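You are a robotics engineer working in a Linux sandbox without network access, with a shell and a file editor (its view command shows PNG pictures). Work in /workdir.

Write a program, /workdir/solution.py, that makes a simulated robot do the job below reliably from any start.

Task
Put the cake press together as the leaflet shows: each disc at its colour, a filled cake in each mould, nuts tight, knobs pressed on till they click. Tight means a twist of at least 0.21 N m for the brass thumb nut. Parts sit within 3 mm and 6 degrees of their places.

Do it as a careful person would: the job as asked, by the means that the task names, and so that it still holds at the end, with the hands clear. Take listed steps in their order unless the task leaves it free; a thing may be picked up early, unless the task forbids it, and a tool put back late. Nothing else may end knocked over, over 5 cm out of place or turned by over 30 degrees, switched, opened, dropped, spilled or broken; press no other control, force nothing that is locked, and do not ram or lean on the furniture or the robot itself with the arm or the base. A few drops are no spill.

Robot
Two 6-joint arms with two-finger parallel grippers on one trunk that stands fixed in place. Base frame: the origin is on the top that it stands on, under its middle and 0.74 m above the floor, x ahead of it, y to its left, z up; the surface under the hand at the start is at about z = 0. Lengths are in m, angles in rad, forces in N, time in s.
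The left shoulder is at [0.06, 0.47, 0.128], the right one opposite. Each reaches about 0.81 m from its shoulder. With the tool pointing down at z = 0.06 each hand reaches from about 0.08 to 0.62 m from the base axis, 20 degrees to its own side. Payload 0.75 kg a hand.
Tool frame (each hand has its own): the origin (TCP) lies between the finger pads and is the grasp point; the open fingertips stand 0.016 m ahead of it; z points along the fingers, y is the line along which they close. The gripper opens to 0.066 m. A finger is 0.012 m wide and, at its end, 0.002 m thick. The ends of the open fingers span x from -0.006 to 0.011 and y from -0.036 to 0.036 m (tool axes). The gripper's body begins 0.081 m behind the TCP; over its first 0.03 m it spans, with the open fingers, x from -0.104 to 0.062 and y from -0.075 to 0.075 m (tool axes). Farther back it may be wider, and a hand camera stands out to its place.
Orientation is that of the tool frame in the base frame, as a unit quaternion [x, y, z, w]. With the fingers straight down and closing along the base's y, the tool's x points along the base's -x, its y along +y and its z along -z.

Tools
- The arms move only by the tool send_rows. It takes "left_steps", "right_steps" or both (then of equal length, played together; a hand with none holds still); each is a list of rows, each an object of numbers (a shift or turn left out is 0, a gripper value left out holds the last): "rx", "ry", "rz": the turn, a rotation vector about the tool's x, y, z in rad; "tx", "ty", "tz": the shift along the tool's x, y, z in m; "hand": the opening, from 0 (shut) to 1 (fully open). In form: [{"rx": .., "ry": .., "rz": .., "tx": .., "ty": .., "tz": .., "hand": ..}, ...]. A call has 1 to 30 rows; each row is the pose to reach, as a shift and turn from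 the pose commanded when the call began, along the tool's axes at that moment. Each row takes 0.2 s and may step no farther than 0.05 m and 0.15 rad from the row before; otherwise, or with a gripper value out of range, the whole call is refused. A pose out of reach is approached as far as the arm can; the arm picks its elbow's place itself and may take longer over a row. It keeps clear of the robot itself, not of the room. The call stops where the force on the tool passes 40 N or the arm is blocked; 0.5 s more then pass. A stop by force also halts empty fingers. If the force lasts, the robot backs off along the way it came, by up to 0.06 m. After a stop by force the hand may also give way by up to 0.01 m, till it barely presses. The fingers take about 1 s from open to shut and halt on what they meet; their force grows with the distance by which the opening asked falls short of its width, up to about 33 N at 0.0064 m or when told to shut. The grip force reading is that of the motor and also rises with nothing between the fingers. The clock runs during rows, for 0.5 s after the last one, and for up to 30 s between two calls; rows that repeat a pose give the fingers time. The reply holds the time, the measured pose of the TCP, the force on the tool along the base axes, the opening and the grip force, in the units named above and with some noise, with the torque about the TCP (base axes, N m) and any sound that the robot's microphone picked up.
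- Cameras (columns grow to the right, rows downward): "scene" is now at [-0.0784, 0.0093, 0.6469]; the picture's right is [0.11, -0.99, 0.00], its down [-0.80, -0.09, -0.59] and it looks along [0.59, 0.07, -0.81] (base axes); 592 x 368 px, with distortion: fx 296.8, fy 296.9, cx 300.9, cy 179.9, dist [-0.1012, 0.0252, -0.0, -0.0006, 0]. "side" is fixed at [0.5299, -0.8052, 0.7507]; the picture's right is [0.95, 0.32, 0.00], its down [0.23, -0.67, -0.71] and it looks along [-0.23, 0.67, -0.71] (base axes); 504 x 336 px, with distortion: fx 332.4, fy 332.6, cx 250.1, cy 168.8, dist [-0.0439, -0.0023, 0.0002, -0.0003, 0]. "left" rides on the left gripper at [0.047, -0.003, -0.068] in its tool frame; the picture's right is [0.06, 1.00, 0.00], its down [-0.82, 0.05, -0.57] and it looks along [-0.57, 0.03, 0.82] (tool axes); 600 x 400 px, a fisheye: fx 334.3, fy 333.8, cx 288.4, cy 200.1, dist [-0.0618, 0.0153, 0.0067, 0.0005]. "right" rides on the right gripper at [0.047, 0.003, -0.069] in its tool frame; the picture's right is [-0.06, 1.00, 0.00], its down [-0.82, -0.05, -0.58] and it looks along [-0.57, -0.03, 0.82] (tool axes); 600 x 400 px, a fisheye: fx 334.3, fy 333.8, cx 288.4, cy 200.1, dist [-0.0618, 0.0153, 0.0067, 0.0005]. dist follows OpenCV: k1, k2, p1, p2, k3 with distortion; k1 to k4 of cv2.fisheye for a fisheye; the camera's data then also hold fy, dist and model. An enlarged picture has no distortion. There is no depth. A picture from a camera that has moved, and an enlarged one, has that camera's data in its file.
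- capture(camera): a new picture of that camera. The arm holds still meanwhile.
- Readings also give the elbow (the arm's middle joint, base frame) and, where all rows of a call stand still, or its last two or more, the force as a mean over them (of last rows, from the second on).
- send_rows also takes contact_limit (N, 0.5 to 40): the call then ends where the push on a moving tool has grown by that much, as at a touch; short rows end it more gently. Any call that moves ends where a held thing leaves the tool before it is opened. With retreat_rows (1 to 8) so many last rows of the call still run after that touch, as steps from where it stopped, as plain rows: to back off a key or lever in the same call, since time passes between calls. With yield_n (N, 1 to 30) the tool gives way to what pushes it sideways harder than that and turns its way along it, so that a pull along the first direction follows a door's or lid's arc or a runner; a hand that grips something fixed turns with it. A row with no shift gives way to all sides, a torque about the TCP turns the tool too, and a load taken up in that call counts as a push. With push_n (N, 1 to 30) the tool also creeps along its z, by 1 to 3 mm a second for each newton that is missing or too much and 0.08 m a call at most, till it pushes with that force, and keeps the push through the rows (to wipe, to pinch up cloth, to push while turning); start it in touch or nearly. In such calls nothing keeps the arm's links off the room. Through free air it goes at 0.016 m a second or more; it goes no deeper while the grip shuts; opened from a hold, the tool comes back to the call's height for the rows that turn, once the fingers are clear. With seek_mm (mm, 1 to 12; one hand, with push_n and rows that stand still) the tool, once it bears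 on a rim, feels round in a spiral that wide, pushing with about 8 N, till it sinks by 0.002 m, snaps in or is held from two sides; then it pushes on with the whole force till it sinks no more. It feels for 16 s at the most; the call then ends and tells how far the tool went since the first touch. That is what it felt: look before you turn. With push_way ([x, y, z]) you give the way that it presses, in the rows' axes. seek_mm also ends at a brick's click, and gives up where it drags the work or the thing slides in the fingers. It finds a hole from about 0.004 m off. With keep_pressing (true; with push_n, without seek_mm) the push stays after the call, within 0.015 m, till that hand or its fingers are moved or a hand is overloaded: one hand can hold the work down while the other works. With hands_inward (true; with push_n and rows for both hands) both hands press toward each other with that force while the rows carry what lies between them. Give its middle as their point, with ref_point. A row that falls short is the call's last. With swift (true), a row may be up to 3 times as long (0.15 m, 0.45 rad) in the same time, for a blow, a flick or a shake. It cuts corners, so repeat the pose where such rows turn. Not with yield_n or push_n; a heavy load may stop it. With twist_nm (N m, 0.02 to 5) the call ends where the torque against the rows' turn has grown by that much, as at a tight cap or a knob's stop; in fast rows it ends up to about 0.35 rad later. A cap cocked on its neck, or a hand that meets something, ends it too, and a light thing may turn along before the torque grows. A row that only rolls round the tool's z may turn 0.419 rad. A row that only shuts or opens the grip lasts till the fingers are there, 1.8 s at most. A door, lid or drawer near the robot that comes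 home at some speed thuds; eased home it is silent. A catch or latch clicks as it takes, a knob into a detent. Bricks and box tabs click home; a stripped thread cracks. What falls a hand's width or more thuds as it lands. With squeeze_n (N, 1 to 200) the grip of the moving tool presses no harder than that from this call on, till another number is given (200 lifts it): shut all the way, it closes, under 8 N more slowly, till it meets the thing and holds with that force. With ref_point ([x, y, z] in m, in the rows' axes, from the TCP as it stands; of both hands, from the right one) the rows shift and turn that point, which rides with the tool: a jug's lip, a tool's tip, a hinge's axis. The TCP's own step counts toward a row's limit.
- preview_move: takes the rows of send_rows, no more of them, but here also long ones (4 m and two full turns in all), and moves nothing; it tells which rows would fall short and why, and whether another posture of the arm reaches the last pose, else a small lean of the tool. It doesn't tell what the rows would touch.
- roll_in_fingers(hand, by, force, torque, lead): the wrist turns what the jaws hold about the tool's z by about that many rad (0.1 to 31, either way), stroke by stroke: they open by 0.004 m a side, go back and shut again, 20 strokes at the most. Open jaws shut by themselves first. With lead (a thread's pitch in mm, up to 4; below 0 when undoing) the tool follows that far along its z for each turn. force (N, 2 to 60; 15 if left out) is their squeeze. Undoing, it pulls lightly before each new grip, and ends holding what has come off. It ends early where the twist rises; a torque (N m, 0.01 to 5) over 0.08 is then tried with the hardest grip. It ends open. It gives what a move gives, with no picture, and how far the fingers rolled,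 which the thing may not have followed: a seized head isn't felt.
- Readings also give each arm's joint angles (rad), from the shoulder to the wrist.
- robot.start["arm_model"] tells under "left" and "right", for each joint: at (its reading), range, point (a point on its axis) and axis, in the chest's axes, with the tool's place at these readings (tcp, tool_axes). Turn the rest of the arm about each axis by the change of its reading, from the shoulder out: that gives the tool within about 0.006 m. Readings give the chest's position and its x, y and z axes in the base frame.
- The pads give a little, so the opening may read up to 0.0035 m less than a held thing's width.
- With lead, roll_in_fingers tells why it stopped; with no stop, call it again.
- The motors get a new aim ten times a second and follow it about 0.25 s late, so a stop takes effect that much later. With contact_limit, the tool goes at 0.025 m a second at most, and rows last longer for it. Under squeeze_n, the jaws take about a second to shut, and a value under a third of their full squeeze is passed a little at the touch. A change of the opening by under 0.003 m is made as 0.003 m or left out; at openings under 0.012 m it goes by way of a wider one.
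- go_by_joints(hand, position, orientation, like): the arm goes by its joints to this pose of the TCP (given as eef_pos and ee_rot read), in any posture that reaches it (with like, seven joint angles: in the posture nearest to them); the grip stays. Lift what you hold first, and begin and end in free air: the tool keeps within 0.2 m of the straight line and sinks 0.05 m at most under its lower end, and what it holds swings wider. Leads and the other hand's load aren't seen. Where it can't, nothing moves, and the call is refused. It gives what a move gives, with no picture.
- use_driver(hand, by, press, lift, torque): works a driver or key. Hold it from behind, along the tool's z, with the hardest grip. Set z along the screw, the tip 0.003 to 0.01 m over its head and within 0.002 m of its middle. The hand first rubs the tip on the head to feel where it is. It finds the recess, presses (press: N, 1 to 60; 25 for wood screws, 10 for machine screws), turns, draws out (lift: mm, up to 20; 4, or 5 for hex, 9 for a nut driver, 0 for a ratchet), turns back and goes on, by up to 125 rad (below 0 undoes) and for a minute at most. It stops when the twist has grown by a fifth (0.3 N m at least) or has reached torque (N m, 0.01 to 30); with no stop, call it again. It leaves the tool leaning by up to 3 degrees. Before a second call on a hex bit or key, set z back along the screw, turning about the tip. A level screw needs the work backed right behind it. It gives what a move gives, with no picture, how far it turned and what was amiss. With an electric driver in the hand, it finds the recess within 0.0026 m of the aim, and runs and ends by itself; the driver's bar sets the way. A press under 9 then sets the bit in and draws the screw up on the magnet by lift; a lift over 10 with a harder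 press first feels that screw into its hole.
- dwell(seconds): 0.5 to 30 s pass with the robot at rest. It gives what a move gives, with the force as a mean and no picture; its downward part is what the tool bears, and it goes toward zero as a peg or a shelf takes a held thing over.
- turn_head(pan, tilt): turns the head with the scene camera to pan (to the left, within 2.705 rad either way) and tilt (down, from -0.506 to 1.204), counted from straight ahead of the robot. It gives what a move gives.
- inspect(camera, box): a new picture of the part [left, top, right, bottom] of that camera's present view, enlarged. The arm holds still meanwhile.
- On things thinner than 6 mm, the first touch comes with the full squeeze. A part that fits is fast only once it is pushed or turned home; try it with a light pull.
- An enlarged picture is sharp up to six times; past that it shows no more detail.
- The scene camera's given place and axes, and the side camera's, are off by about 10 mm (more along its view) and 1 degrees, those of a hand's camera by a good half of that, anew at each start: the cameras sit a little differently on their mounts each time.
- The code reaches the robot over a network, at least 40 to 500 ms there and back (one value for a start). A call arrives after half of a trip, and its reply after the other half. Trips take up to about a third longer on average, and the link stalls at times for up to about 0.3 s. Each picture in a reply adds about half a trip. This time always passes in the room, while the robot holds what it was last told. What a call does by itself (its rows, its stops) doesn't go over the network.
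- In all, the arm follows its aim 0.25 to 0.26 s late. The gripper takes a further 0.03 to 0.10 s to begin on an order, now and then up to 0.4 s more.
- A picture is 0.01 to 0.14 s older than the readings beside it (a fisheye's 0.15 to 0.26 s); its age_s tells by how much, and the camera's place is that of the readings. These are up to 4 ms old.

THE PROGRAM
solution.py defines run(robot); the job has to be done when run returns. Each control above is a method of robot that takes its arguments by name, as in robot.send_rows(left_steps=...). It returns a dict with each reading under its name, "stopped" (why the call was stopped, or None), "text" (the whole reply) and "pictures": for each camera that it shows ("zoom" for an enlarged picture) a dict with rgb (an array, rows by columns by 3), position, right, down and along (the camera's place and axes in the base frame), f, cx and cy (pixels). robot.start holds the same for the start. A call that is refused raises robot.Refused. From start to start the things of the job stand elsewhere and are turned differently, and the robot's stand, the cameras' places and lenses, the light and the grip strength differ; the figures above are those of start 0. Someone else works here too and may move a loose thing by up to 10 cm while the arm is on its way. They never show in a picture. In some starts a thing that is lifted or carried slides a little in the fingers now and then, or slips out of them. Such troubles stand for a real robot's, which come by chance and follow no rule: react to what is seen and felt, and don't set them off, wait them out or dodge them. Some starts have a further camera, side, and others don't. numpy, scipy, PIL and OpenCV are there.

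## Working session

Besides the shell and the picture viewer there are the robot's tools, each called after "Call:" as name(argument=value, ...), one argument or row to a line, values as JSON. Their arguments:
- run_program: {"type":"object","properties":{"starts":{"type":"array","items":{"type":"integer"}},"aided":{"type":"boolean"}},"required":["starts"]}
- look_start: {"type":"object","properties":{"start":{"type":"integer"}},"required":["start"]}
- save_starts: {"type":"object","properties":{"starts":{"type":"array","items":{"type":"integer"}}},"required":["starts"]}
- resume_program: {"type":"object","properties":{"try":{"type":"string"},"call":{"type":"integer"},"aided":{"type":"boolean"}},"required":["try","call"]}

Start 0 reads:
clock: 0.0
left_eef_pos: [0.3202, 0.1533, 0.2678]
left_ee_rot: [0.0, 1.0, 0.004, -0.003]
left_contact_force: [0.0, 0.0, 0.3]
left_moment: [-0.08, -0.04, 0.01]
left_gripper_width: 0.0659
left_gripper_force: 0.0
left_joint angles: [0.883, 0.199, 0.0, 1.18, 0.0, 1.773, 0.883]
left_elbow: [0.135, 0.379, 0.41]
right_eef_pos: [0.2821, -0.0678, 0.2669]
right_ee_rot: [-0.001, 1.0, -0.005, -0.004]
right_contact_force: [-0.9, -0.6, -0.4]
right_moment: [0.08, -0.01, -0.05]
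right_gripper_width: 0.0659
right_gripper_force: 0.0
right_joint angles: [1.066, 0.414, 0.0, 0.859, 0.002, 1.881, 1.063]
right_elbow: [0.145, -0.3169, 0.3791]
chest position: [-0.0, -0.0001, 0.1278]
chest axes: [[1.0, 0.0004, 0.0], [-0.0004, 1.0, 0.0], [0.0, 0.0, 1.0]]
head pan, tilt: [0.113, 0.941]
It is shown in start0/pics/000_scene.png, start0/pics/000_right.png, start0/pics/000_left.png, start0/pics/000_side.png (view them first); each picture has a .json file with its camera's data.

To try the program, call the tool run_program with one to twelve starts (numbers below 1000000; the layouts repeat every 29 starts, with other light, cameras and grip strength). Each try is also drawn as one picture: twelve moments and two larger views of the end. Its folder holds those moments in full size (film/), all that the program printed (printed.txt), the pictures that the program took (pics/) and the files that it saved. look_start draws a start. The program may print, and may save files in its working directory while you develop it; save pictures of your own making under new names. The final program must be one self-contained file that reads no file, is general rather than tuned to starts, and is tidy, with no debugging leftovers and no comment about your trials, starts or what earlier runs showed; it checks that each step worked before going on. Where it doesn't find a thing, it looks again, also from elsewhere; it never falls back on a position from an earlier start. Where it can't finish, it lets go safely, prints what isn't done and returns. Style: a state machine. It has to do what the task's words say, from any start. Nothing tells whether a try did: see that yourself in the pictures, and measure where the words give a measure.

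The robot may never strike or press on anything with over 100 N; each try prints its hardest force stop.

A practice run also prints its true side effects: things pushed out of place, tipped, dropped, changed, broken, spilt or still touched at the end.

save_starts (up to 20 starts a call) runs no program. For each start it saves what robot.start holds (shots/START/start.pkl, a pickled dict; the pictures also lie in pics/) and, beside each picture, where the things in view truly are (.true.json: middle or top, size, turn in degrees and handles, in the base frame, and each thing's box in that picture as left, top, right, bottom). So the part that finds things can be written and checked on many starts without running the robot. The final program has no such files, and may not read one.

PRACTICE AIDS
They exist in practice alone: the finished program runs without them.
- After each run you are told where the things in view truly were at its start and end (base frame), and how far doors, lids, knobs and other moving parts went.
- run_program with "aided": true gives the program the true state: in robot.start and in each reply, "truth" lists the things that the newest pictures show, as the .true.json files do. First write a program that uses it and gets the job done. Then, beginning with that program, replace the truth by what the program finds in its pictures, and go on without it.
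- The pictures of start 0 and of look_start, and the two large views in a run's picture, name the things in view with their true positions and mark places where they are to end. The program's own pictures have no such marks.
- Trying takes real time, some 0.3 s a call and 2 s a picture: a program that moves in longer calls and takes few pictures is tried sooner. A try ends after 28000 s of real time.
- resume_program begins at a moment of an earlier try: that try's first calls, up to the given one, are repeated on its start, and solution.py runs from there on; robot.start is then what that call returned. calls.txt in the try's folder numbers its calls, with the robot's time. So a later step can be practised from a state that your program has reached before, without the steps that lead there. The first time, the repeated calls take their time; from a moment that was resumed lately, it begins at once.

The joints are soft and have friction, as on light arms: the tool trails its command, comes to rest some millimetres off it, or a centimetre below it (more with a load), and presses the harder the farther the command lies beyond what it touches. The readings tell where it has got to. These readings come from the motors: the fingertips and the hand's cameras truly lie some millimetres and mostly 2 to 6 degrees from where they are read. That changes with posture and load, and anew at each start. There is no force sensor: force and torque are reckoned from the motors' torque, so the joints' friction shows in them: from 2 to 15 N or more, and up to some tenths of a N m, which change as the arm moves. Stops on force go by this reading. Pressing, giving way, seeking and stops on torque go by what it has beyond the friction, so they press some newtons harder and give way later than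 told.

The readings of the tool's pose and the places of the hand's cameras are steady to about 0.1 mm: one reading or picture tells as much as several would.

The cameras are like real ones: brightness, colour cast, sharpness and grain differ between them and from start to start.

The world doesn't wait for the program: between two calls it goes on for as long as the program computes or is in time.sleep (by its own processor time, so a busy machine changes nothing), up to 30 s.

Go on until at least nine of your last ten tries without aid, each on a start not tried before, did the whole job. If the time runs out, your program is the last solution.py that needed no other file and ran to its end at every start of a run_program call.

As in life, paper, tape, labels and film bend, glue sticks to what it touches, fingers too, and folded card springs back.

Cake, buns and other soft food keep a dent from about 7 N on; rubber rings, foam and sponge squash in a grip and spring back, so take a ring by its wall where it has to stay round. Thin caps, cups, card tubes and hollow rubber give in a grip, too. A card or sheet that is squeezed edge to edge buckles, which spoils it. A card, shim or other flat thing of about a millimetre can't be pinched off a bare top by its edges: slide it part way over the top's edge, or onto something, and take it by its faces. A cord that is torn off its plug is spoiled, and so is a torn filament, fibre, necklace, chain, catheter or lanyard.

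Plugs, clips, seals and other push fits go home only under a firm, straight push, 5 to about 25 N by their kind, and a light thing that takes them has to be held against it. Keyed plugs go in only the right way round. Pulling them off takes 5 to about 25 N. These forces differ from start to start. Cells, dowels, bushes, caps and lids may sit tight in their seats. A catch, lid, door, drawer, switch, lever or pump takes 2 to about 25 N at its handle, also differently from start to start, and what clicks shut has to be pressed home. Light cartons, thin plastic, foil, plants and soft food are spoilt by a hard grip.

```bash
cd /workdir; ls -laR . | head -50; for f in start0/pics/*.json; do echo $f; cat $f; echo; done; nproc; free -g
```

```text
.:
total 16
drwxr-xr-x  4 agent agent 4096 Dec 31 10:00 .
drwxr-xr-x 22 root  root  4096 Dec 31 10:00 ..
drwxr-xr-x  2 agent agent 4096 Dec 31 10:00 pics
drwxr-xr-x  3 agent agent 4096 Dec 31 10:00 start0

./pics:
total 8
drwxr-xr-x 2 agent agent 4096 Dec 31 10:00 .
drwxr-xr-x 4 agent agent 4096 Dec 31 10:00 ..

./start0:
total 12
drwxr-xr-x 3 agent agent 4096 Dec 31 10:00 .
drwxr-xr-x 4 agent agent 4096 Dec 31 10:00 ..
drwxr-xr-x 2 agent agent 4096 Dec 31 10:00 pics

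./start0/pics:
total 1244
drwxr-xr-x 2 agent agent   4096 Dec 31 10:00 .
drwxr-xr-x 3 agent agent   4096 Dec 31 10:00 ..
-rw-r--r-- 1 agent agent    273 Jan  1  1970 000_left.json
-rw-r--r-- 1 agent agent 330142 Jan  1  1970 000_left.png
-rw-r--r-- 1 agent agent    275 Jan  1  1970 000_right.json
-rw-r--r-- 1 agent agent 326637 Jan  1  1970 000_right.png
-rw-r--r-- 1 agent agent    275 Jan  1  1970 000_scene.json
-rw-r--r-- 1 agent agent 332068 Jan  1  1970 000_scene.png
-rw-r--r-- 1 agent agent    277 Jan  1  1970 000_side.json
-rw-r--r-- 1 agent agent 251213 Jan  1  1970 000_side.png
start0/pics/000_left.json
{"position": [0.2737, 0.1498, 0.3366], "right": [-0.0602, 0.9981, 0.009], "down": [0.8196, 0.0443, 0.5713], "along": [0.5698, 0.0418, -0.8207], "f": 334.3, "cx": 288.4, "cy": 200.1, "fy": 333.8, "dist": [-0.0618, 0.0153, 0.0067, 0.0005], "model": "fisheye", "age_s": 0.231}
start0/pics/000_right.json
{"position": [0.2357, -0.0636, 0.3361], "right": [0.0575, 0.9983, -0.0116], "down": [0.82, -0.0406, 0.5711], "along": [0.5696, -0.0423, -0.8209], "f": 334.3, "cx": 288.4, "cy": 200.1, "fy": 333.8, "dist": [-0.0618, 0.0153, 0.0067, 0.0005], "model": "fisheye", "age_s": 0.195}
start0/pics/000_scene.json
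{"position": [-0.0784, 0.0093, 0.6469], "right": [0.1142, -0.9935, 0.0], "down": [-0.8023, -0.0922, -0.5898], "along": [0.586, 0.0673, -0.8075], "f": 296.8, "cx": 300.9, "cy": 179.9, "fy": 296.9, "dist": [-0.1012, 0.0252, -0.0, -0.0006, 0], "model": "radial", "age_s": 0.032}
start0/pics/000_side.json
{"position": [0.5299, -0.8052, 0.7507], "right": [0.9473, 0.3202, 0.0], "down": [0.226, -0.6686, -0.7085], "along": [-0.2269, 0.6712, -0.7057], "f": 332.4, "cx": 250.1, "cy": 168.8, "fy": 332.6, "dist": [-0.0439, -0.0023, 0.0002, -0.0003, 0], "model": "radial", "age_s": 0.083}
2
               total        used        free      shared  buff/cache   available
Mem:               3           0           3           0           0           3
Swap:              0           0           0
```

View /workdir/start0/pics/000_scene.png

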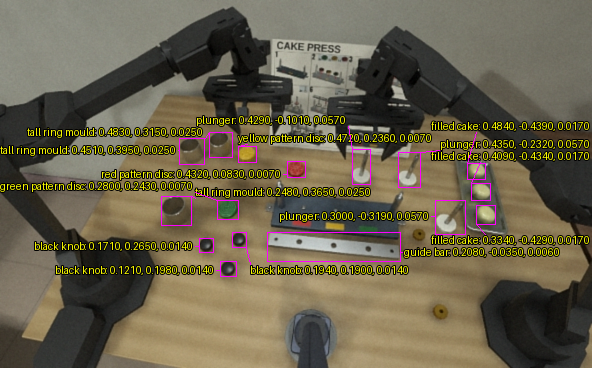

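View /workdir/start0/pics/000_right.png

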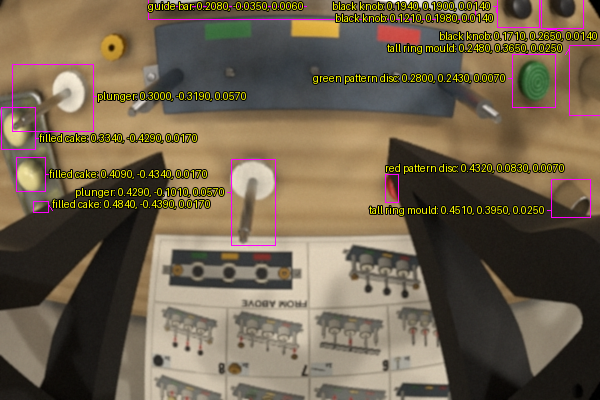

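View /workdir/start0/pics/000_left.png

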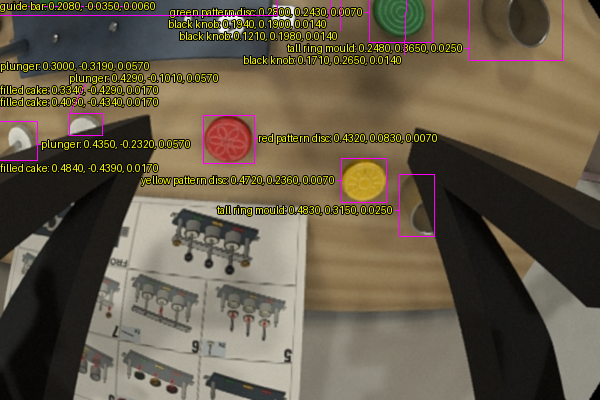

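View /workdir/start0/pics/000_side.png

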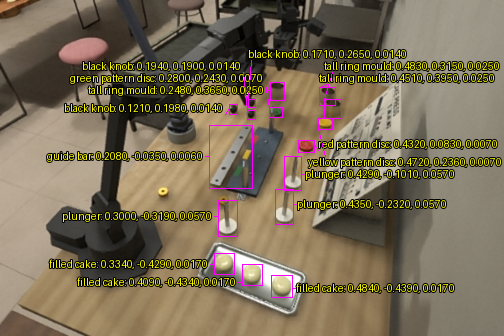

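Call:
save_starts(
  starts=[0,1,2,3,4,5,6,7,8,9,10,11,12,13,14,15,16,17,18,19],
)

```text
shots/0: start.pkl, pics/000_scene.true.json, pics/000_right.true.json, pics/000_left.true.json, pics/000_side.true.json
shots/1: start.pkl, pics/000_scene.true.json, pics/000_right.true.json, pics/000_left.true.json, pics/000_side.true.json
shots/2: start.pkl, pics/000_scene.true.json, pics/000_right.true.json, pics/000_left.true.json, pics/000_side.true.json
shots/3: start.pkl, pics/000_scene.true.json, pics/000_right.true.json, pics/000_left.true.json, pics/000_side.true.json
shots/4: start.pkl, pics/000_scene.true.json, pics/000_right.true.json, pics/000_left.true.json, pics/000_side.true.json
shots/5: start.pkl, pics/000_scene.true.json, pics/000_right.true.json, pics/000_left.true.json, pics/000_side.true.json
shots/6: start.pkl, pics/000_scene.true.json, pics/000_right.true.json, pics/000_left.true.json, pics/000_side.true.json
shots/7: start.pkl, pics/000_scene.true.json, pics/000_right.true.json, pics/000_left.true.json, pics/000_side.true.json
shots/8: start.pkl, pics/000_scene.true.json, pics/000_right.true.json, pics/000_left.true.json, pics/000_side.true.json
shots/9: start.pkl, pics/000_scene.true.json, pics/000_right.true.json, pics/000_left.true.json, pics/000_side.true.json
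shots/10: start.pkl, pics/000_scene.true.json, pics/000_right.true.json, pics/000_left.true.json, pics/000_side.true.json
shots/11: start.pkl, pics/000_scene.true.json, pics/000_right.true.json, pics/000_left.true.json, pics/000_side.true.json
shots/12: start.pkl, pics/000_scene.true.json, pics/000_right.true.json, pics/000_left.true.json, pics/000_side.true.json
shots/13: start.pkl, pics/000_scene.true.json, pics/000_right.true.json, pics/000_left.true.json, pics/000_side.true.json
shots/14: start.pkl, pics/000_scene.true.json, pics/000_right.true.json, pics/000_left.true.json, pics/000_side.true.json
shots/15: start.pkl, pics/000_scene.true.json, pics/000_right.true.json, pics/000_left.true.json, pics/000_side.true.json
shots/16: start.pkl, pics/000_scene.true.json, pics/000_right.true.json, pics/000_left.true.json, pics/000_side.true.json
shots/17: start.pkl, pics/000_scene.true.json, pics/000_right.true.json, pics/000_left.true.json, pics/000_side.true.json
shots/18: start.pkl, pics/000_scene.true.json, pics/000_right.true.json, pics/000_left.true.json, pics/000_side.true.json
shots/19: start.pkl, pics/000_scene.true.json, pics/000_right.true.json, pics/000_left.true.json, pics/000_side.true.json
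```

Call:
save_starts(
  starts=[20,21,22,23,24,25,26,27,28],
)

```text
shots/20: start.pkl, pics/000_scene.true.json, pics/000_right.true.json, pics/000_left.true.json, pics/000_side.true.json
shots/21: start.pkl, pics/000_scene.true.json, pics/000_right.true.json, pics/000_left.true.json, pics/000_side.true.json
shots/22: start.pkl, pics/000_scene.true.json, pics/000_right.true.json, pics/000_left.true.json, pics/000_side.true.json
shots/23: start.pkl, pics/000_scene.true.json, pics/000_right.true.json, pics/000_left.true.json, pics/000_side.true.json
shots/24: start.pkl, pics/000_scene.true.json, pics/000_right.true.json, pics/000_left.true.json, pics/000_side.true.json
shots/25: start.pkl, pics/000_scene.true.json, pics/000_right.true.json, pics/000_left.true.json, pics/000_side.true.json
shots/26: start.pkl, pics/000_scene.true.json, pics/000_right.true.json, pics/000_left.true.json, pics/000_side.true.json
shots/27: start.pkl, pics/000_scene.true.json, pics/000_right.true.json, pics/000_left.true.json, pics/000_side.true.json
shots/28: start.pkl, pics/000_scene.true.json, pics/000_right.true.json, pics/000_left.true.json, pics/000_side.true.json
```

```bash
cd /workdir; ls shots/0 shots/0/pics; cat shots/0/pics/000_scene.true.json; echo; python3 -c "
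import pickle
d=pickle.load(open('shots/0/start.pkl','rb'))
for k,v in d.items():
    if k=='pictures':
        for c,p in v.items(): print(c,{a:(b if a!='rgb' else b.shape) for a,b in p.items()})
    else: print(k,':',v)
"; python3 -V; pip list 2>/dev/null
```

```text
shots/0:
pics
start.pkl

shots/0/pics:
000_left.json
000_left.png
000_left.true.json
000_right.json
000_right.png
000_right.true.json
000_scene.json
000_scene.png
000_scene.true.json
000_side.json
000_side.png
000_side.true.json
{"time_s": 0.0, "things": [{"name": "red pattern disc", "centre": [0.432, 0.083, 0.007], "size": [0.051, 0.051, 0.014], "yaw": -97.0, "tilt": 0, "foot_top_z": [0.0, 0.014], "box": [287, 161, 305, 177]}, {"name": "tall ring mould", "centre": [0.248, 0.365, 0.025], "size": [0.058, 0.058, 0.05], "yaw": -105.0, "tilt": 0, "foot_top_z": [0.0, 0.05], "box": [161, 196, 191, 225]}, {"name": "filled cake", "centre": [0.334, -0.429, 0.017], "size": [0.048, 0.048, 0.026], "yaw": -94.0, "tilt": 0, "foot_top_z": [0.004, 0.03], "box": [476, 205, 495, 224]}, {"name": "plunger", "centre": [0.3, -0.319, 0.057], "size": [0.051, 0.051, 0.114], "yaw": 101.0, "tilt": 0, "foot_top_z": [0.0, 0.114], "box": [435, 200, 465, 234]}, {"name": "yellow pattern disc", "centre": [0.472, 0.236, 0.007], "size": [0.051, 0.051, 0.014], "yaw": 8.0, "tilt": 0, "foot_top_z": [0.0, 0.014], "box": [238, 146, 256, 162]}, {"name": "tall ring mould", "centre": [0.451, 0.395, 0.025], "size": [0.058, 0.058, 0.05], "yaw": 86.0, "tilt": 0, "foot_top_z": [0.0, 0.05], "box": [179, 138, 204, 164]}, {"name": "filled cake", "centre": [0.409, -0.434, 0.017], "size": [0.048, 0.048, 0.026], "yaw": -24.0, "tilt": 0, "foot_top_z": [0.004, 0.03], "box": [471, 183, 490, 200]}, {"name": "plunger", "centre": [0.435, -0.232, 0.057], "size": [0.051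, 0.051, 0.114], "yaw": 94.0, "tilt": 0, "foot_top_z": [0.0, 0.114], "box": [398, 152, 420, 187]}, {"name": "green pattern disc", "centre": [0.28, 0.243, 0.007], "size": [0.051, 0.051, 0.014], "yaw": -75.0, "tilt": 0, "foot_top_z": [0.0, 0.014], "box": [217, 200, 238, 219]}, {"name": "tall ring mould", "centre": [0.483, 0.315, 0.025], "size": [0.058, 0.058, 0.05], "yaw": -84.0, "tilt": 0, "foot_top_z": [0.0, 0.05], "box": [209, 132, 232, 157]}, {"name": "filled cake", "centre": [0.484, -0.439, 0.017], "size": [0.048, 0.048, 0.026], "yaw": 46.0, "tilt": 0, "foot_top_z": [0.004, 0.03], "box": [467, 163, 485, 179]}, {"name": "plunger", "centre": [0.429, -0.101, 0.057], "size": [0.051, 0.051, 0.114], "yaw": -151.0, "tilt": 0, "foot_top_z": [0.0, 0.114], "box": [352, 149, 370, 184]}, {"name": "guide bar", "centre": [0.208, -0.035, 0.006], "size": [0.31, 0.032, 0.012], "yaw": -90.0, "tilt": 0, "foot_top_z": [0.0, 0.012], "box": [267, 232, 400, 261]}, {"name": "black knob", "centre": [0.194, 0.19, 0.014], "size": [0.032, 0.032, 0.027], "yaw": -74.0, "tilt": 0, "foot_top_z": [0.0, 0.027], "box": [232, 232, 246, 247]}, {"name": "black knob", "centre": [0.121, 0.198, 0.014], "size": [0.032, 0.032, 0.027], "yaw": 167.0, "tilt": 0, "foot_top_z": [0.0, 0.027], "box": [220, 261, 236, 276]}, {"name": "black knob", "centre": [0.171, 0.265, 0.014], "size": [0.032, 0.032, 0.027], "yaw": -103.0, "tilt": 0, "foot_top_z": [0.0, 0.027], "box": [199, 238, 213, 252]}]}
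stopped : None
text : clock: 0.0
left_eef_pos: [0.3202, 0.1533, 0.2678]
left_ee_rot: [0.0, 1.0, 0.004, -0.003]
left_contact_force: [0.0, 0.0, 0.3]
left_moment: [-0.08, -0.04, 0.01]
left_gripper_width: 0.0659
left_gripper_force: 0.0
left_joint angles: [0.883, 0.199, 0.0, 1.18, 0.0, 1.773, 0.883]
left_elbow: [0.135, 0.379, 0.41]
right_eef_pos: [0.2821, -0.0678, 0.2669]
right_ee_rot: [-0.001, 1.0, -0.005, -0.004]
right_contact_force: [-0.9, -0.6, -0.4]
right_moment: [0.08, -0.01, -0.05]
right_gripper_width: 0.0659
right_gripper_force: 0.0
right_joint angles: [1.066, 0.414, 0.0, 0.859, 0.002, 1.881, 1.063]
right_elbow: [0.145, -0.3169, 0.3791]
chest position: [-0.0, -0.0001, 0.1278]
chest axes: [[1.0, 0.0004, 0.0], [-0.0004, 1.0, 0.0], [0.0, 0.0, 1.0]]
head pan, tilt: [0.113, 0.941]
clock : 0.0
left_eef_pos : [0.3202, 0.1533, 0.2678]
left_ee_rot : [0.0, 1.0, 0.004, -0.003]
left_contact_force : [0.0, 0.0, 0.3]
left_moment : [-0.08, -0.04, 0.01]
left_gripper_width : 0.0659
left_gripper_force : 0.0
left_joint angles : [0.883, 0.199, 0.0, 1.18, 0.0, 1.773, 0.883]
left_elbow : [0.135, 0.379, 0.41]
right_eef_pos : [0.2821, -0.0678, 0.2669]
right_ee_rot : [-0.001, 1.0, -0.005, -0.004]
right_contact_force : [-0.9, -0.6, -0.4]
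right_moment : [0.08, -0.01, -0.05]
right_gripper_width : 0.0659
right_gripper_force : 0.0
right_joint angles : [1.066, 0.414, 0.0, 0.859, 0.002, 1.881, 1.063]
right_elbow : [0.145, -0.3169, 0.3791]
chest position : [-0.0, -0.0001, 0.1278]
chest axes : [[1.0, 0.0004, 0.0], [-0.0004, 1.0, 0.0], [0.0, 0.0, 1.0]]
head pan, tilt : [0.113, 0.941]
scene {'position': array([-0.0784,  0.0093,  0.6469]), 'right': array([ 0.1142, -0.9935,  0.    ]), 'down': array([-0.8023, -0.0922, -0.5898]), 'along': array([ 0.586 ,  0.0673, -0.8075]), 'f': 296.8, 'cx': 300.9, 'cy': 179.9, 'fy': 296.9, 'dist': array([-0.1012,  0.0252, -0.    , -0.0006,  0.    ]), 'model': 'radial', 'age_s': 0.032, 'rgb': (368, 592, 3)}
right {'position': array([ 0.2357, -0.0636,  0.3361]), 'right': array([ 0.0575,  0.9983, -0.0116]), 'down': array([ 0.82  , -0.0406,  0.5711]), 'along': array([ 0.5696, -0.0423, -0.8209]), 'f': 334.3, 'cx': 288.4, 'cy': 200.1, 'fy': 333.8, 'dist': array([-0.0618,  0.0153,  0.0067,  0.0005]), 'model': 'fisheye', 'age_s': 0.195, 'rgb': (400, 600, 3)}
left {'position': array([0.2737, 0.1498, 0.3366]), 'right': array([-0.0602,  0.9981,  0.009 ]), 'down': array([0.8196, 0.0443, 0.5713]), 'along': array([ 0.5698,  0.0418, -0.8207]), 'f': 334.3, 'cx': 288.4, 'cy': 200.1, 'fy': 333.8, 'dist': array([-0.0618,  0.0153,  0.0067,  0.0005]), 'model': 'fisheye', 'age_s': 0.231, 'rgb': (400, 600, 3)}
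side {'position': array([ 0.5299, -0.8052,  0.7507]), 'right': array([0.9473, 0.3202, 0.    ]), 'down': array([ 0.226 , -0.6686, -0.7085]), 'along': array([-0.2269,  0.6712, -0.7057]), 'f': 332.4, 'cx': 250.1, 'cy': 168.8, 'fy': 332.6, 'dist': array([-0.0439, -0.0023,  0.0002, -0.0003,  0.    ]), 'model': 'radial', 'age_s': 0.083, 'rgb': (336, 504, 3)}
arm_model : {'left': {'at': [0.88401, 0.19932, 0.0, 1.17949, -0.00052, 1.77413, 0.88314], 'range': [[-3.05433, 3.05433], [-1.81514, 1.22173], [0.0, 0.0], [0.03491, 3.10669], [-3.05433, 3.05433], [-1.8326, 2.19911], [-3.05433, 3.05433]], 'point': [[0.06, 0.47, -0.048], [0.06, 0.47, 0.0], [0.06, 0.47, 0.0], [0.1347, 0.3789, 0.2823], [0.2592, 0.2271, 0.3205], [0.3214, 0.1512, 0.3395], [0.3207, 0.1522, 0.2348]], 'axis': [[0.0, 0.0, -1.0], [0.7733, 0.6341, 0.0], [0.0, 0.0, 0.0], [0.7733, 0.6341, 0.0], [-0.6224, 0.7591, -0.1908], [0.7732, 0.6341, 0.0006], [0.0067, -0.0091, 0.9999]], 'slides': [False, False, False, False, False, False, False], 'tcp': [0.3201, 0.153, 0.1398], 'tool_axes': [[-1.0, 0.0, 0.0059], [0.0, 1.0, 0.0091], [-0.0059, 0.0091, -0.9999]]}, 'right': {'at': [1.06605, 0.41434, 0.0, 0.8587, 0.00087, 1.88164, 1.0636], 'range': [[-3.05433, 3.05433], [-1.81514, 1.22173], [0.0, 0.0], [0.03491, 3.10669], [-3.05433, 3.05433], [-1.8326, 2.19911], [-3.05433, 3.05433]], 'point': [[0.06, -0.47, -0.048], [0.06, -0.47, 0.0], [0.06, -0.47, 0.0], [0.1448, -0.3166, 0.2507], [0.2373, -0.1492, 0.3093], [0.2835, -0.0655, 0.3386], [0.2828, -0.0667, 0.2339]], 'axis': [[0.0, 0.0, 1.0], [-0.8753, 0.4837, 0.0], [0.0, 0.0, 0.0], [-0.8753, 0.4837, 0.0], [0.4624, 0.8368, 0.2933], [-0.8754, 0.4834, 0.0009], [-0.0072, -0.0111, -0.9999]], 'slides': [False, False, False, False, False, False, False], 'tcp': [0.2821, -0.0678, 0.1389], 'tool_axes':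 [[-1.0, -0.0018, 0.0064], [-0.0019, 0.9999, -0.0111], [-0.0064, -0.0111, -0.9999]]}}
Python 3.13.15
```

```bash
cd /workdir; python3 -c "
import numpy, scipy, cv2, PIL
print(numpy.__version__, scipy.__version__, cv2.__version__, PIL.__version__)
import importlib
for m in ['matplotlib','sklearn','torch','skimage','numba']:
    try: importlib.import_module(m); print(m,'ok')
    except Exception as e: print(m,'no')
"
mkdir -p dev view; cat > dev/montage.py <<'E'
import pickle, numpy as np, cv2, sys
ims=[]
for s in range(29):
    d=pickle.load(open(f'shots/{s}/start.pkl','rb'))
    im=d['pictures']['scene']['rgb'].copy()
    cv2.putText(im,str(s),(5,20),0,0.7,(255,255,0),2)
    print(s,im.shape,list(d['pictures']),d['pictures']['scene']['position'],d['pictures']['scene']['f'],d['head pan, tilt'],d['left_eef_pos'],d['right_eef_pos'])
    ims.append(cv2.resize(im,(592,368)))
ims+= [ims[0]*0]*7
for k in range(4):
    a=ims[k*9:k*9+9]
    m=np.vstack([np.hstack(a[i*3:i*3+3]) for i in range(3)])
    cv2.imwrite(f'view/m{k}.png',m[...,::-1])
E
python3 dev/montage.py
```

```text
2.3.5 1.16.1 4.12.0 12.3.0
matplotlib no
sklearn no
torch no
skimage no
numba no
0 (368, 592, 3) ['scene', 'right', 'left', 'side'] [-0.0784  0.0093  0.6469] 296.8 [0.113, 0.941] [0.3202, 0.1533, 0.2678] [0.2821, -0.0678, 0.2669]
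1 (368, 592, 3) ['scene', 'right', 'left', 'side'] [-0.0826  0.0105  0.6423] 248.9 [0.134, 0.997] [0.2851, 0.2105, 0.3065] [0.2845, -0.0579, 0.2665]
2 (368, 592, 3) ['scene', 'right', 'left', 'side'] [-0.0915  0.0111  0.6342] 326.9 [0.161, 1.107] [0.3468, 0.3802, 0.3088] [0.3004, -0.47, 0.3265]
3 (368, 592, 3) ['scene', 'right', 'left', 'side'] [-0.0868  0.0038  0.6376] 284.2 [0.051, 1.059] [0.2863, 0.2092, 0.3054] [0.2872, -0.0439, 0.2668]
4 (368, 592, 3) ['scene', 'right', 'left', 'side'] [-0.0885 -0.0027  0.6361] 292.2 [-0.038, 1.08] [0.3103, 0.2806, 0.2894] [0.2842, -0.0591, 0.2674]
5 (368, 592, 3) ['scene', 'right', 'left', 'side'] [-0.0835  0.0061  0.641 ] 294.0 [0.08, 1.014] [0.2928, 0.2, 0.2896] [0.2878, -0.0402, 0.2666]
6 (368, 592, 3) ['scene', 'right', 'left', 'side'] [-0.0873 -0.0019  0.6372] 325.1 [-0.026, 1.065] [0.2987, 0.191, 0.2679] [0.3387, -0.1055, 0.2669]
7 (368, 592, 3) ['scene', 'right', 'left', 'side'] [-0.1001  0.0131  0.6281] 253.2 [0.216, 1.201] [0.3636, 0.3214, 0.2682] [0.3004, -0.4698, 0.3263]
8 (368, 592, 3) ['scene', 'right', 'left', 'side'] [-0.0967 -0.0085  0.6299] 282.0 [-0.131, 1.171] [0.3111, 0.1696, 0.2678] [0.322, -0.1477, 0.2673]
9 (368, 592, 3) ['scene', 'right', 'left', 'side'] [-0.0806  0.0064  0.644 ] 333.2 [0.08, 0.976] [0.3599, 0.366, 0.2934] [0.3007, -0.4701, 0.3263]
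10 (368, 592, 3) ['scene', 'right', 'left', 'side'] [-0.0877  0.0123  0.6377] 327.3 [0.168, 1.058] [0.3258, 0.4876, 0.269] [0.3005, -0.4699, 0.3266]
11 (368, 592, 3) ['scene', 'right', 'left', 'side'] [-0.0941 -0.0045  0.6315] 275.3 [-0.066, 1.147] [0.2886, 0.2066, 0.2894] [0.2854, -0.0534, 0.267]
12 (368, 592, 3) ['scene', 'right', 'left', 'side'] [-0.0981  0.0068  0.6288] 297.7 [0.11, 1.19] [0.2828, 0.2142, 0.3057] [0.2892, -0.0278, 0.2663]
13 (368, 592, 3) ['scene', 'right', 'left', 'side'] [-0.0875 -0.0119  0.6377] 312.1 [-0.162, 1.056] [0.3112, 0.1698, 0.2682] [0.2691, -0.1075, 0.2976]
14 (368, 592, 3) ['scene', 'right', 'left', 'side'] [-0.0915  0.0145  0.6348] 282.2 [0.209, 1.1] [0.355, 0.4033, 0.3233] [0.3006, -0.4701, 0.326]
15 (368, 592, 3) ['scene', 'right', 'left', 'side'] [-0.0828 -0.0079  0.6418] 320.1 [-0.101, 1.002] [0.3061, 0.1795, 0.2685] [0.3428, -0.09, 0.266]
16 (368, 592, 3) ['scene', 'right', 'left', 'side'] [-0.0912 -0.0078  0.6341] 274.8 [-0.112, 1.108] [0.2981, 0.1919, 0.2684] [0.2825, -0.0647, 0.2673]
17 (368, 592, 3) ['scene', 'right', 'left', 'side'] [-0.098  -0.0067  0.6287] 256.1 [-0.106, 1.189] [0.3331, 0.2536, 0.2681] [0.2885, -0.0341, 0.2663]
18 (368, 592, 3) ['scene', 'right', 'left', 'side'] [-0.0903  0.0049  0.6346] 252.8 [0.07, 1.101] [0.3, 0.1886, 0.3071] [0.2824, -0.0662, 0.2669]
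19 (368, 592, 3) ['scene', 'right', 'left', 'side'] [-0.0886 -0.0064  0.6362] 330.2 [-0.089, 1.079] [0.3358, 0.2503, 0.2688] [0.2863, -0.0475, 0.2665]
20 (368, 592, 3) ['scene', 'right', 'left', 'side'] [-0.0869  0.0193  0.6399] 305.5 [0.258, 1.028] [0.2831, 0.3084, 0.342] [0.3001, -0.4698, 0.3261]
21 (368, 592, 3) ['scene', 'right', 'left', 'side'] [-0.0885 -0.0038  0.6361] 256.3 [-0.054, 1.08] [0.3083, 0.1753, 0.2686] [0.3371, -0.1092, 0.2666]
22 (368, 592, 3) ['scene', 'right', 'left', 'side'] [-8.250e-02 -6.000e-04  6.417e-01] 324.9 [-0.007, 1.004] [0.3648, 0.3779, 0.2696] [0.3003, -0.4702, 0.3263]
23 (368, 592, 3) ['scene', 'right', 'left', 'side'] [-0.0846  0.0047  0.6398] 292.5 [0.061, 1.03] [0.3533, 0.3706, 0.2692] [0.3003, -0.4702, 0.3264]
24 (368, 592, 3) ['scene', 'right', 'left', 'side'] [-0.0921  0.0062  0.6333] 338.6 [0.091, 1.121] [0.2839, 0.3073, 0.3164] [0.3004, -0.4701, 0.3261]
25 (368, 592, 3) ['scene', 'right', 'left', 'side'] [-0.09    0.0076  0.635 ] 325.9 [0.108, 1.094] [0.2679, 0.322, 0.3585] [0.3005, -0.4703, 0.3265]
26 (368, 592, 3) ['scene', 'right', 'left', 'side'] [-0.0828 -0.0027  0.6415] 287.7 [-0.033, 1.007] [0.3352, 0.2514, 0.2688] [0.284, -0.0601, 0.267]
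27 (368, 592, 3) ['scene', 'right', 'left', 'side'] [-0.0904 -0.0074  0.6347] 253.3 [-0.105, 1.1] [0.3107, 0.1715, 0.268] [0.2814, -0.0705, 0.2671]
28 (368, 592, 3) ['scene', 'right', 'left', 'side'] [-8.130e-02 -5.000e-04  6.429e-01] 332.4 [-0.007, 0.988] [0.3427, 0.2406, 0.2691] [0.2849, -0.0565, 0.2666]
```

View /workdir/view/m0.png

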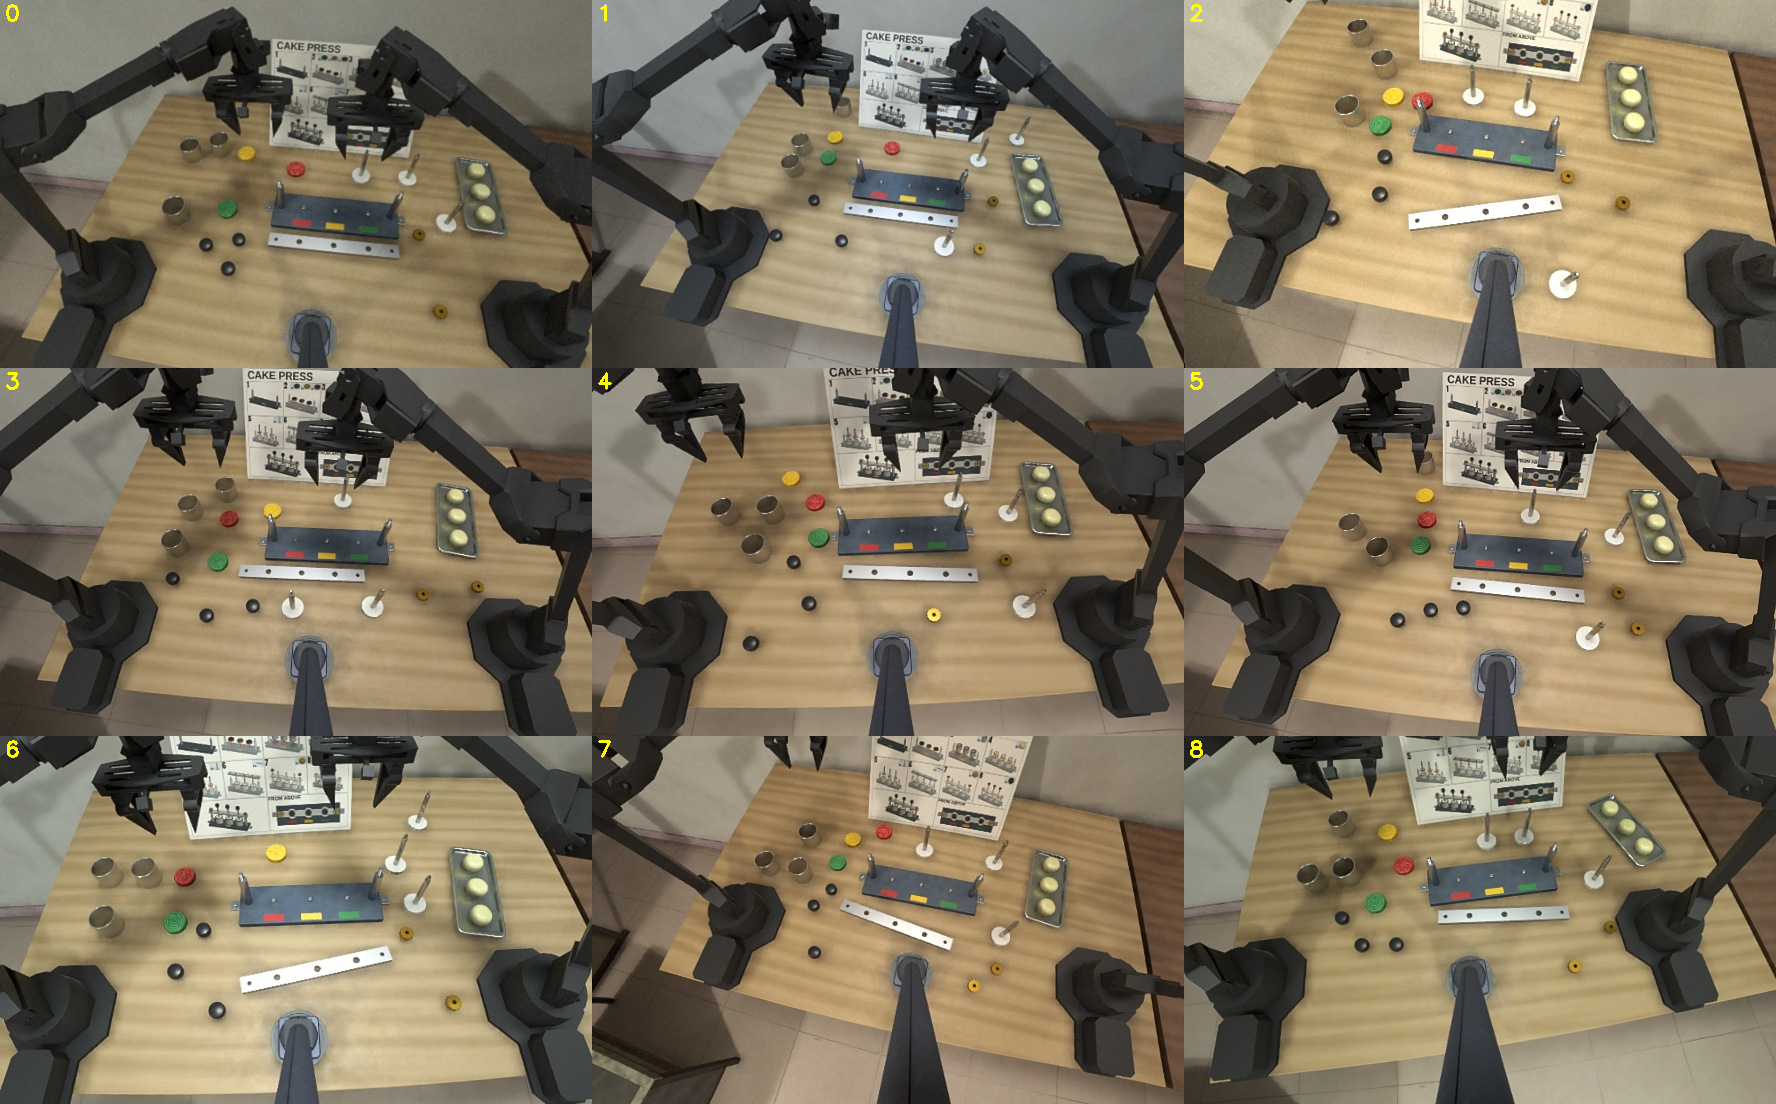

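View /workdir/view/m1.png

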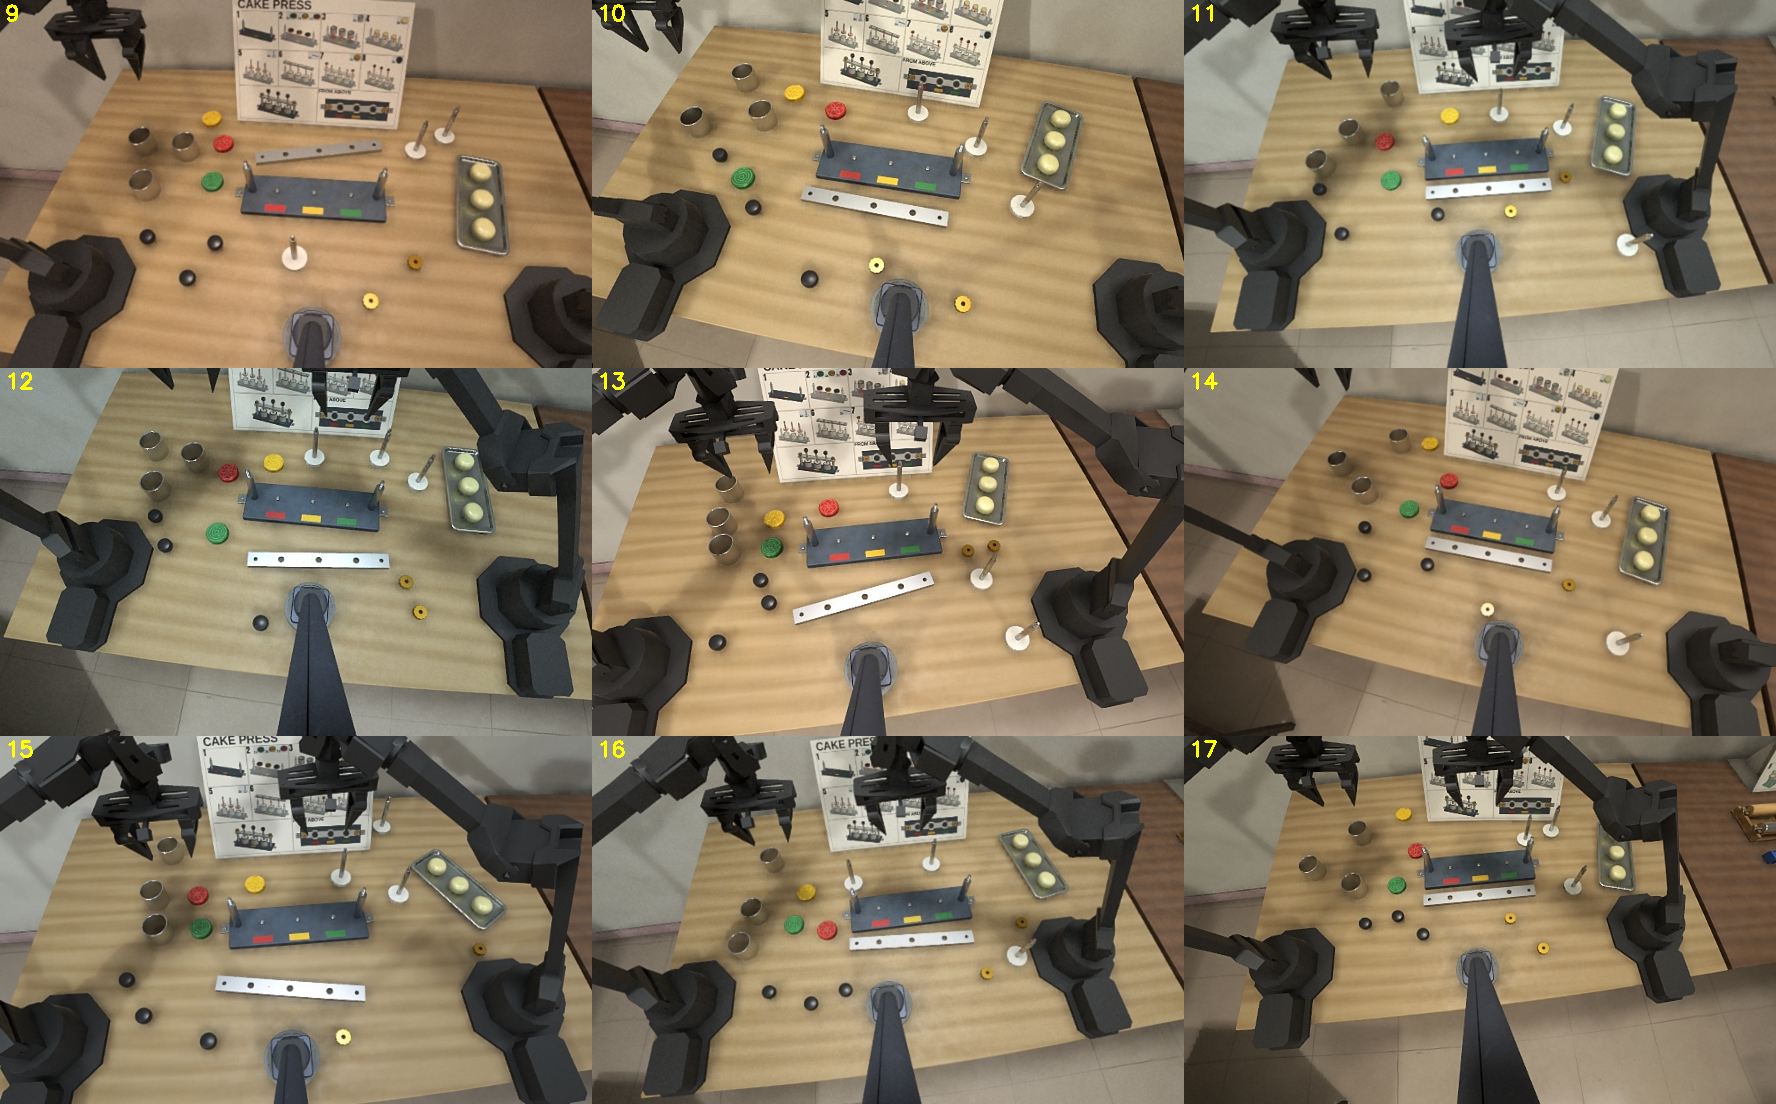

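View /workdir/view/m2.png

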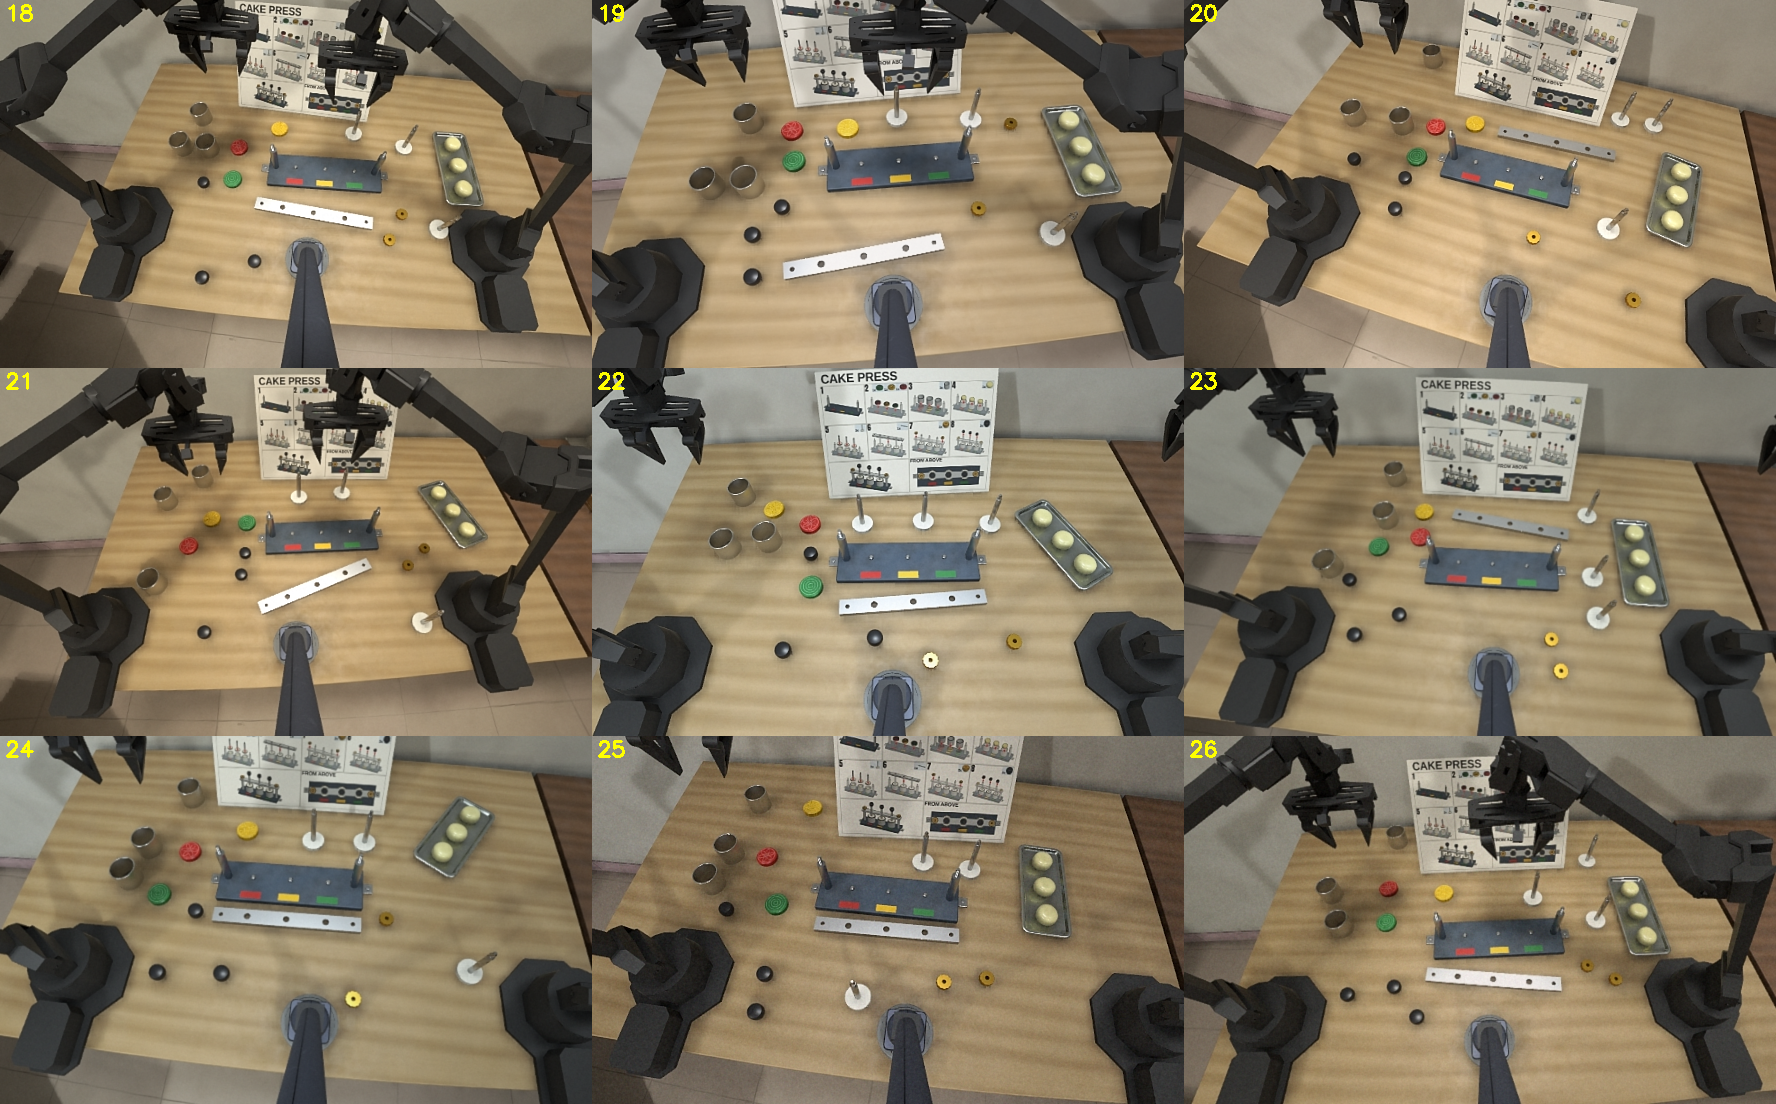

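```bash
cd /workdir; cat > solution.py <<'E'
import numpy as np, pickle
def run(robot):
    r=robot.start
    print(r.get('truth'))
    r=robot.turn_head(pan=0.1,tilt=0.7)
    print(r['text'], list(r['pictures']))
    r=robot.capture(camera='scene')
    print(r['text'])
    for box in ([200,60,420,250],[220,80,320,150],[310,80,410,150],[220,130,320,200],[310,130,410,200],[220,175,320,245],[310,175,410,245]):
        r=robot.inspect(camera='scene',box=box)
        p=r['pictures']['zoom']
        print({a:(b if a!='rgb' else b.shape) for a,b in p.items()})
    print(r['text'])
    print(r.get('truth'))
E
```

```text
(no output)
```

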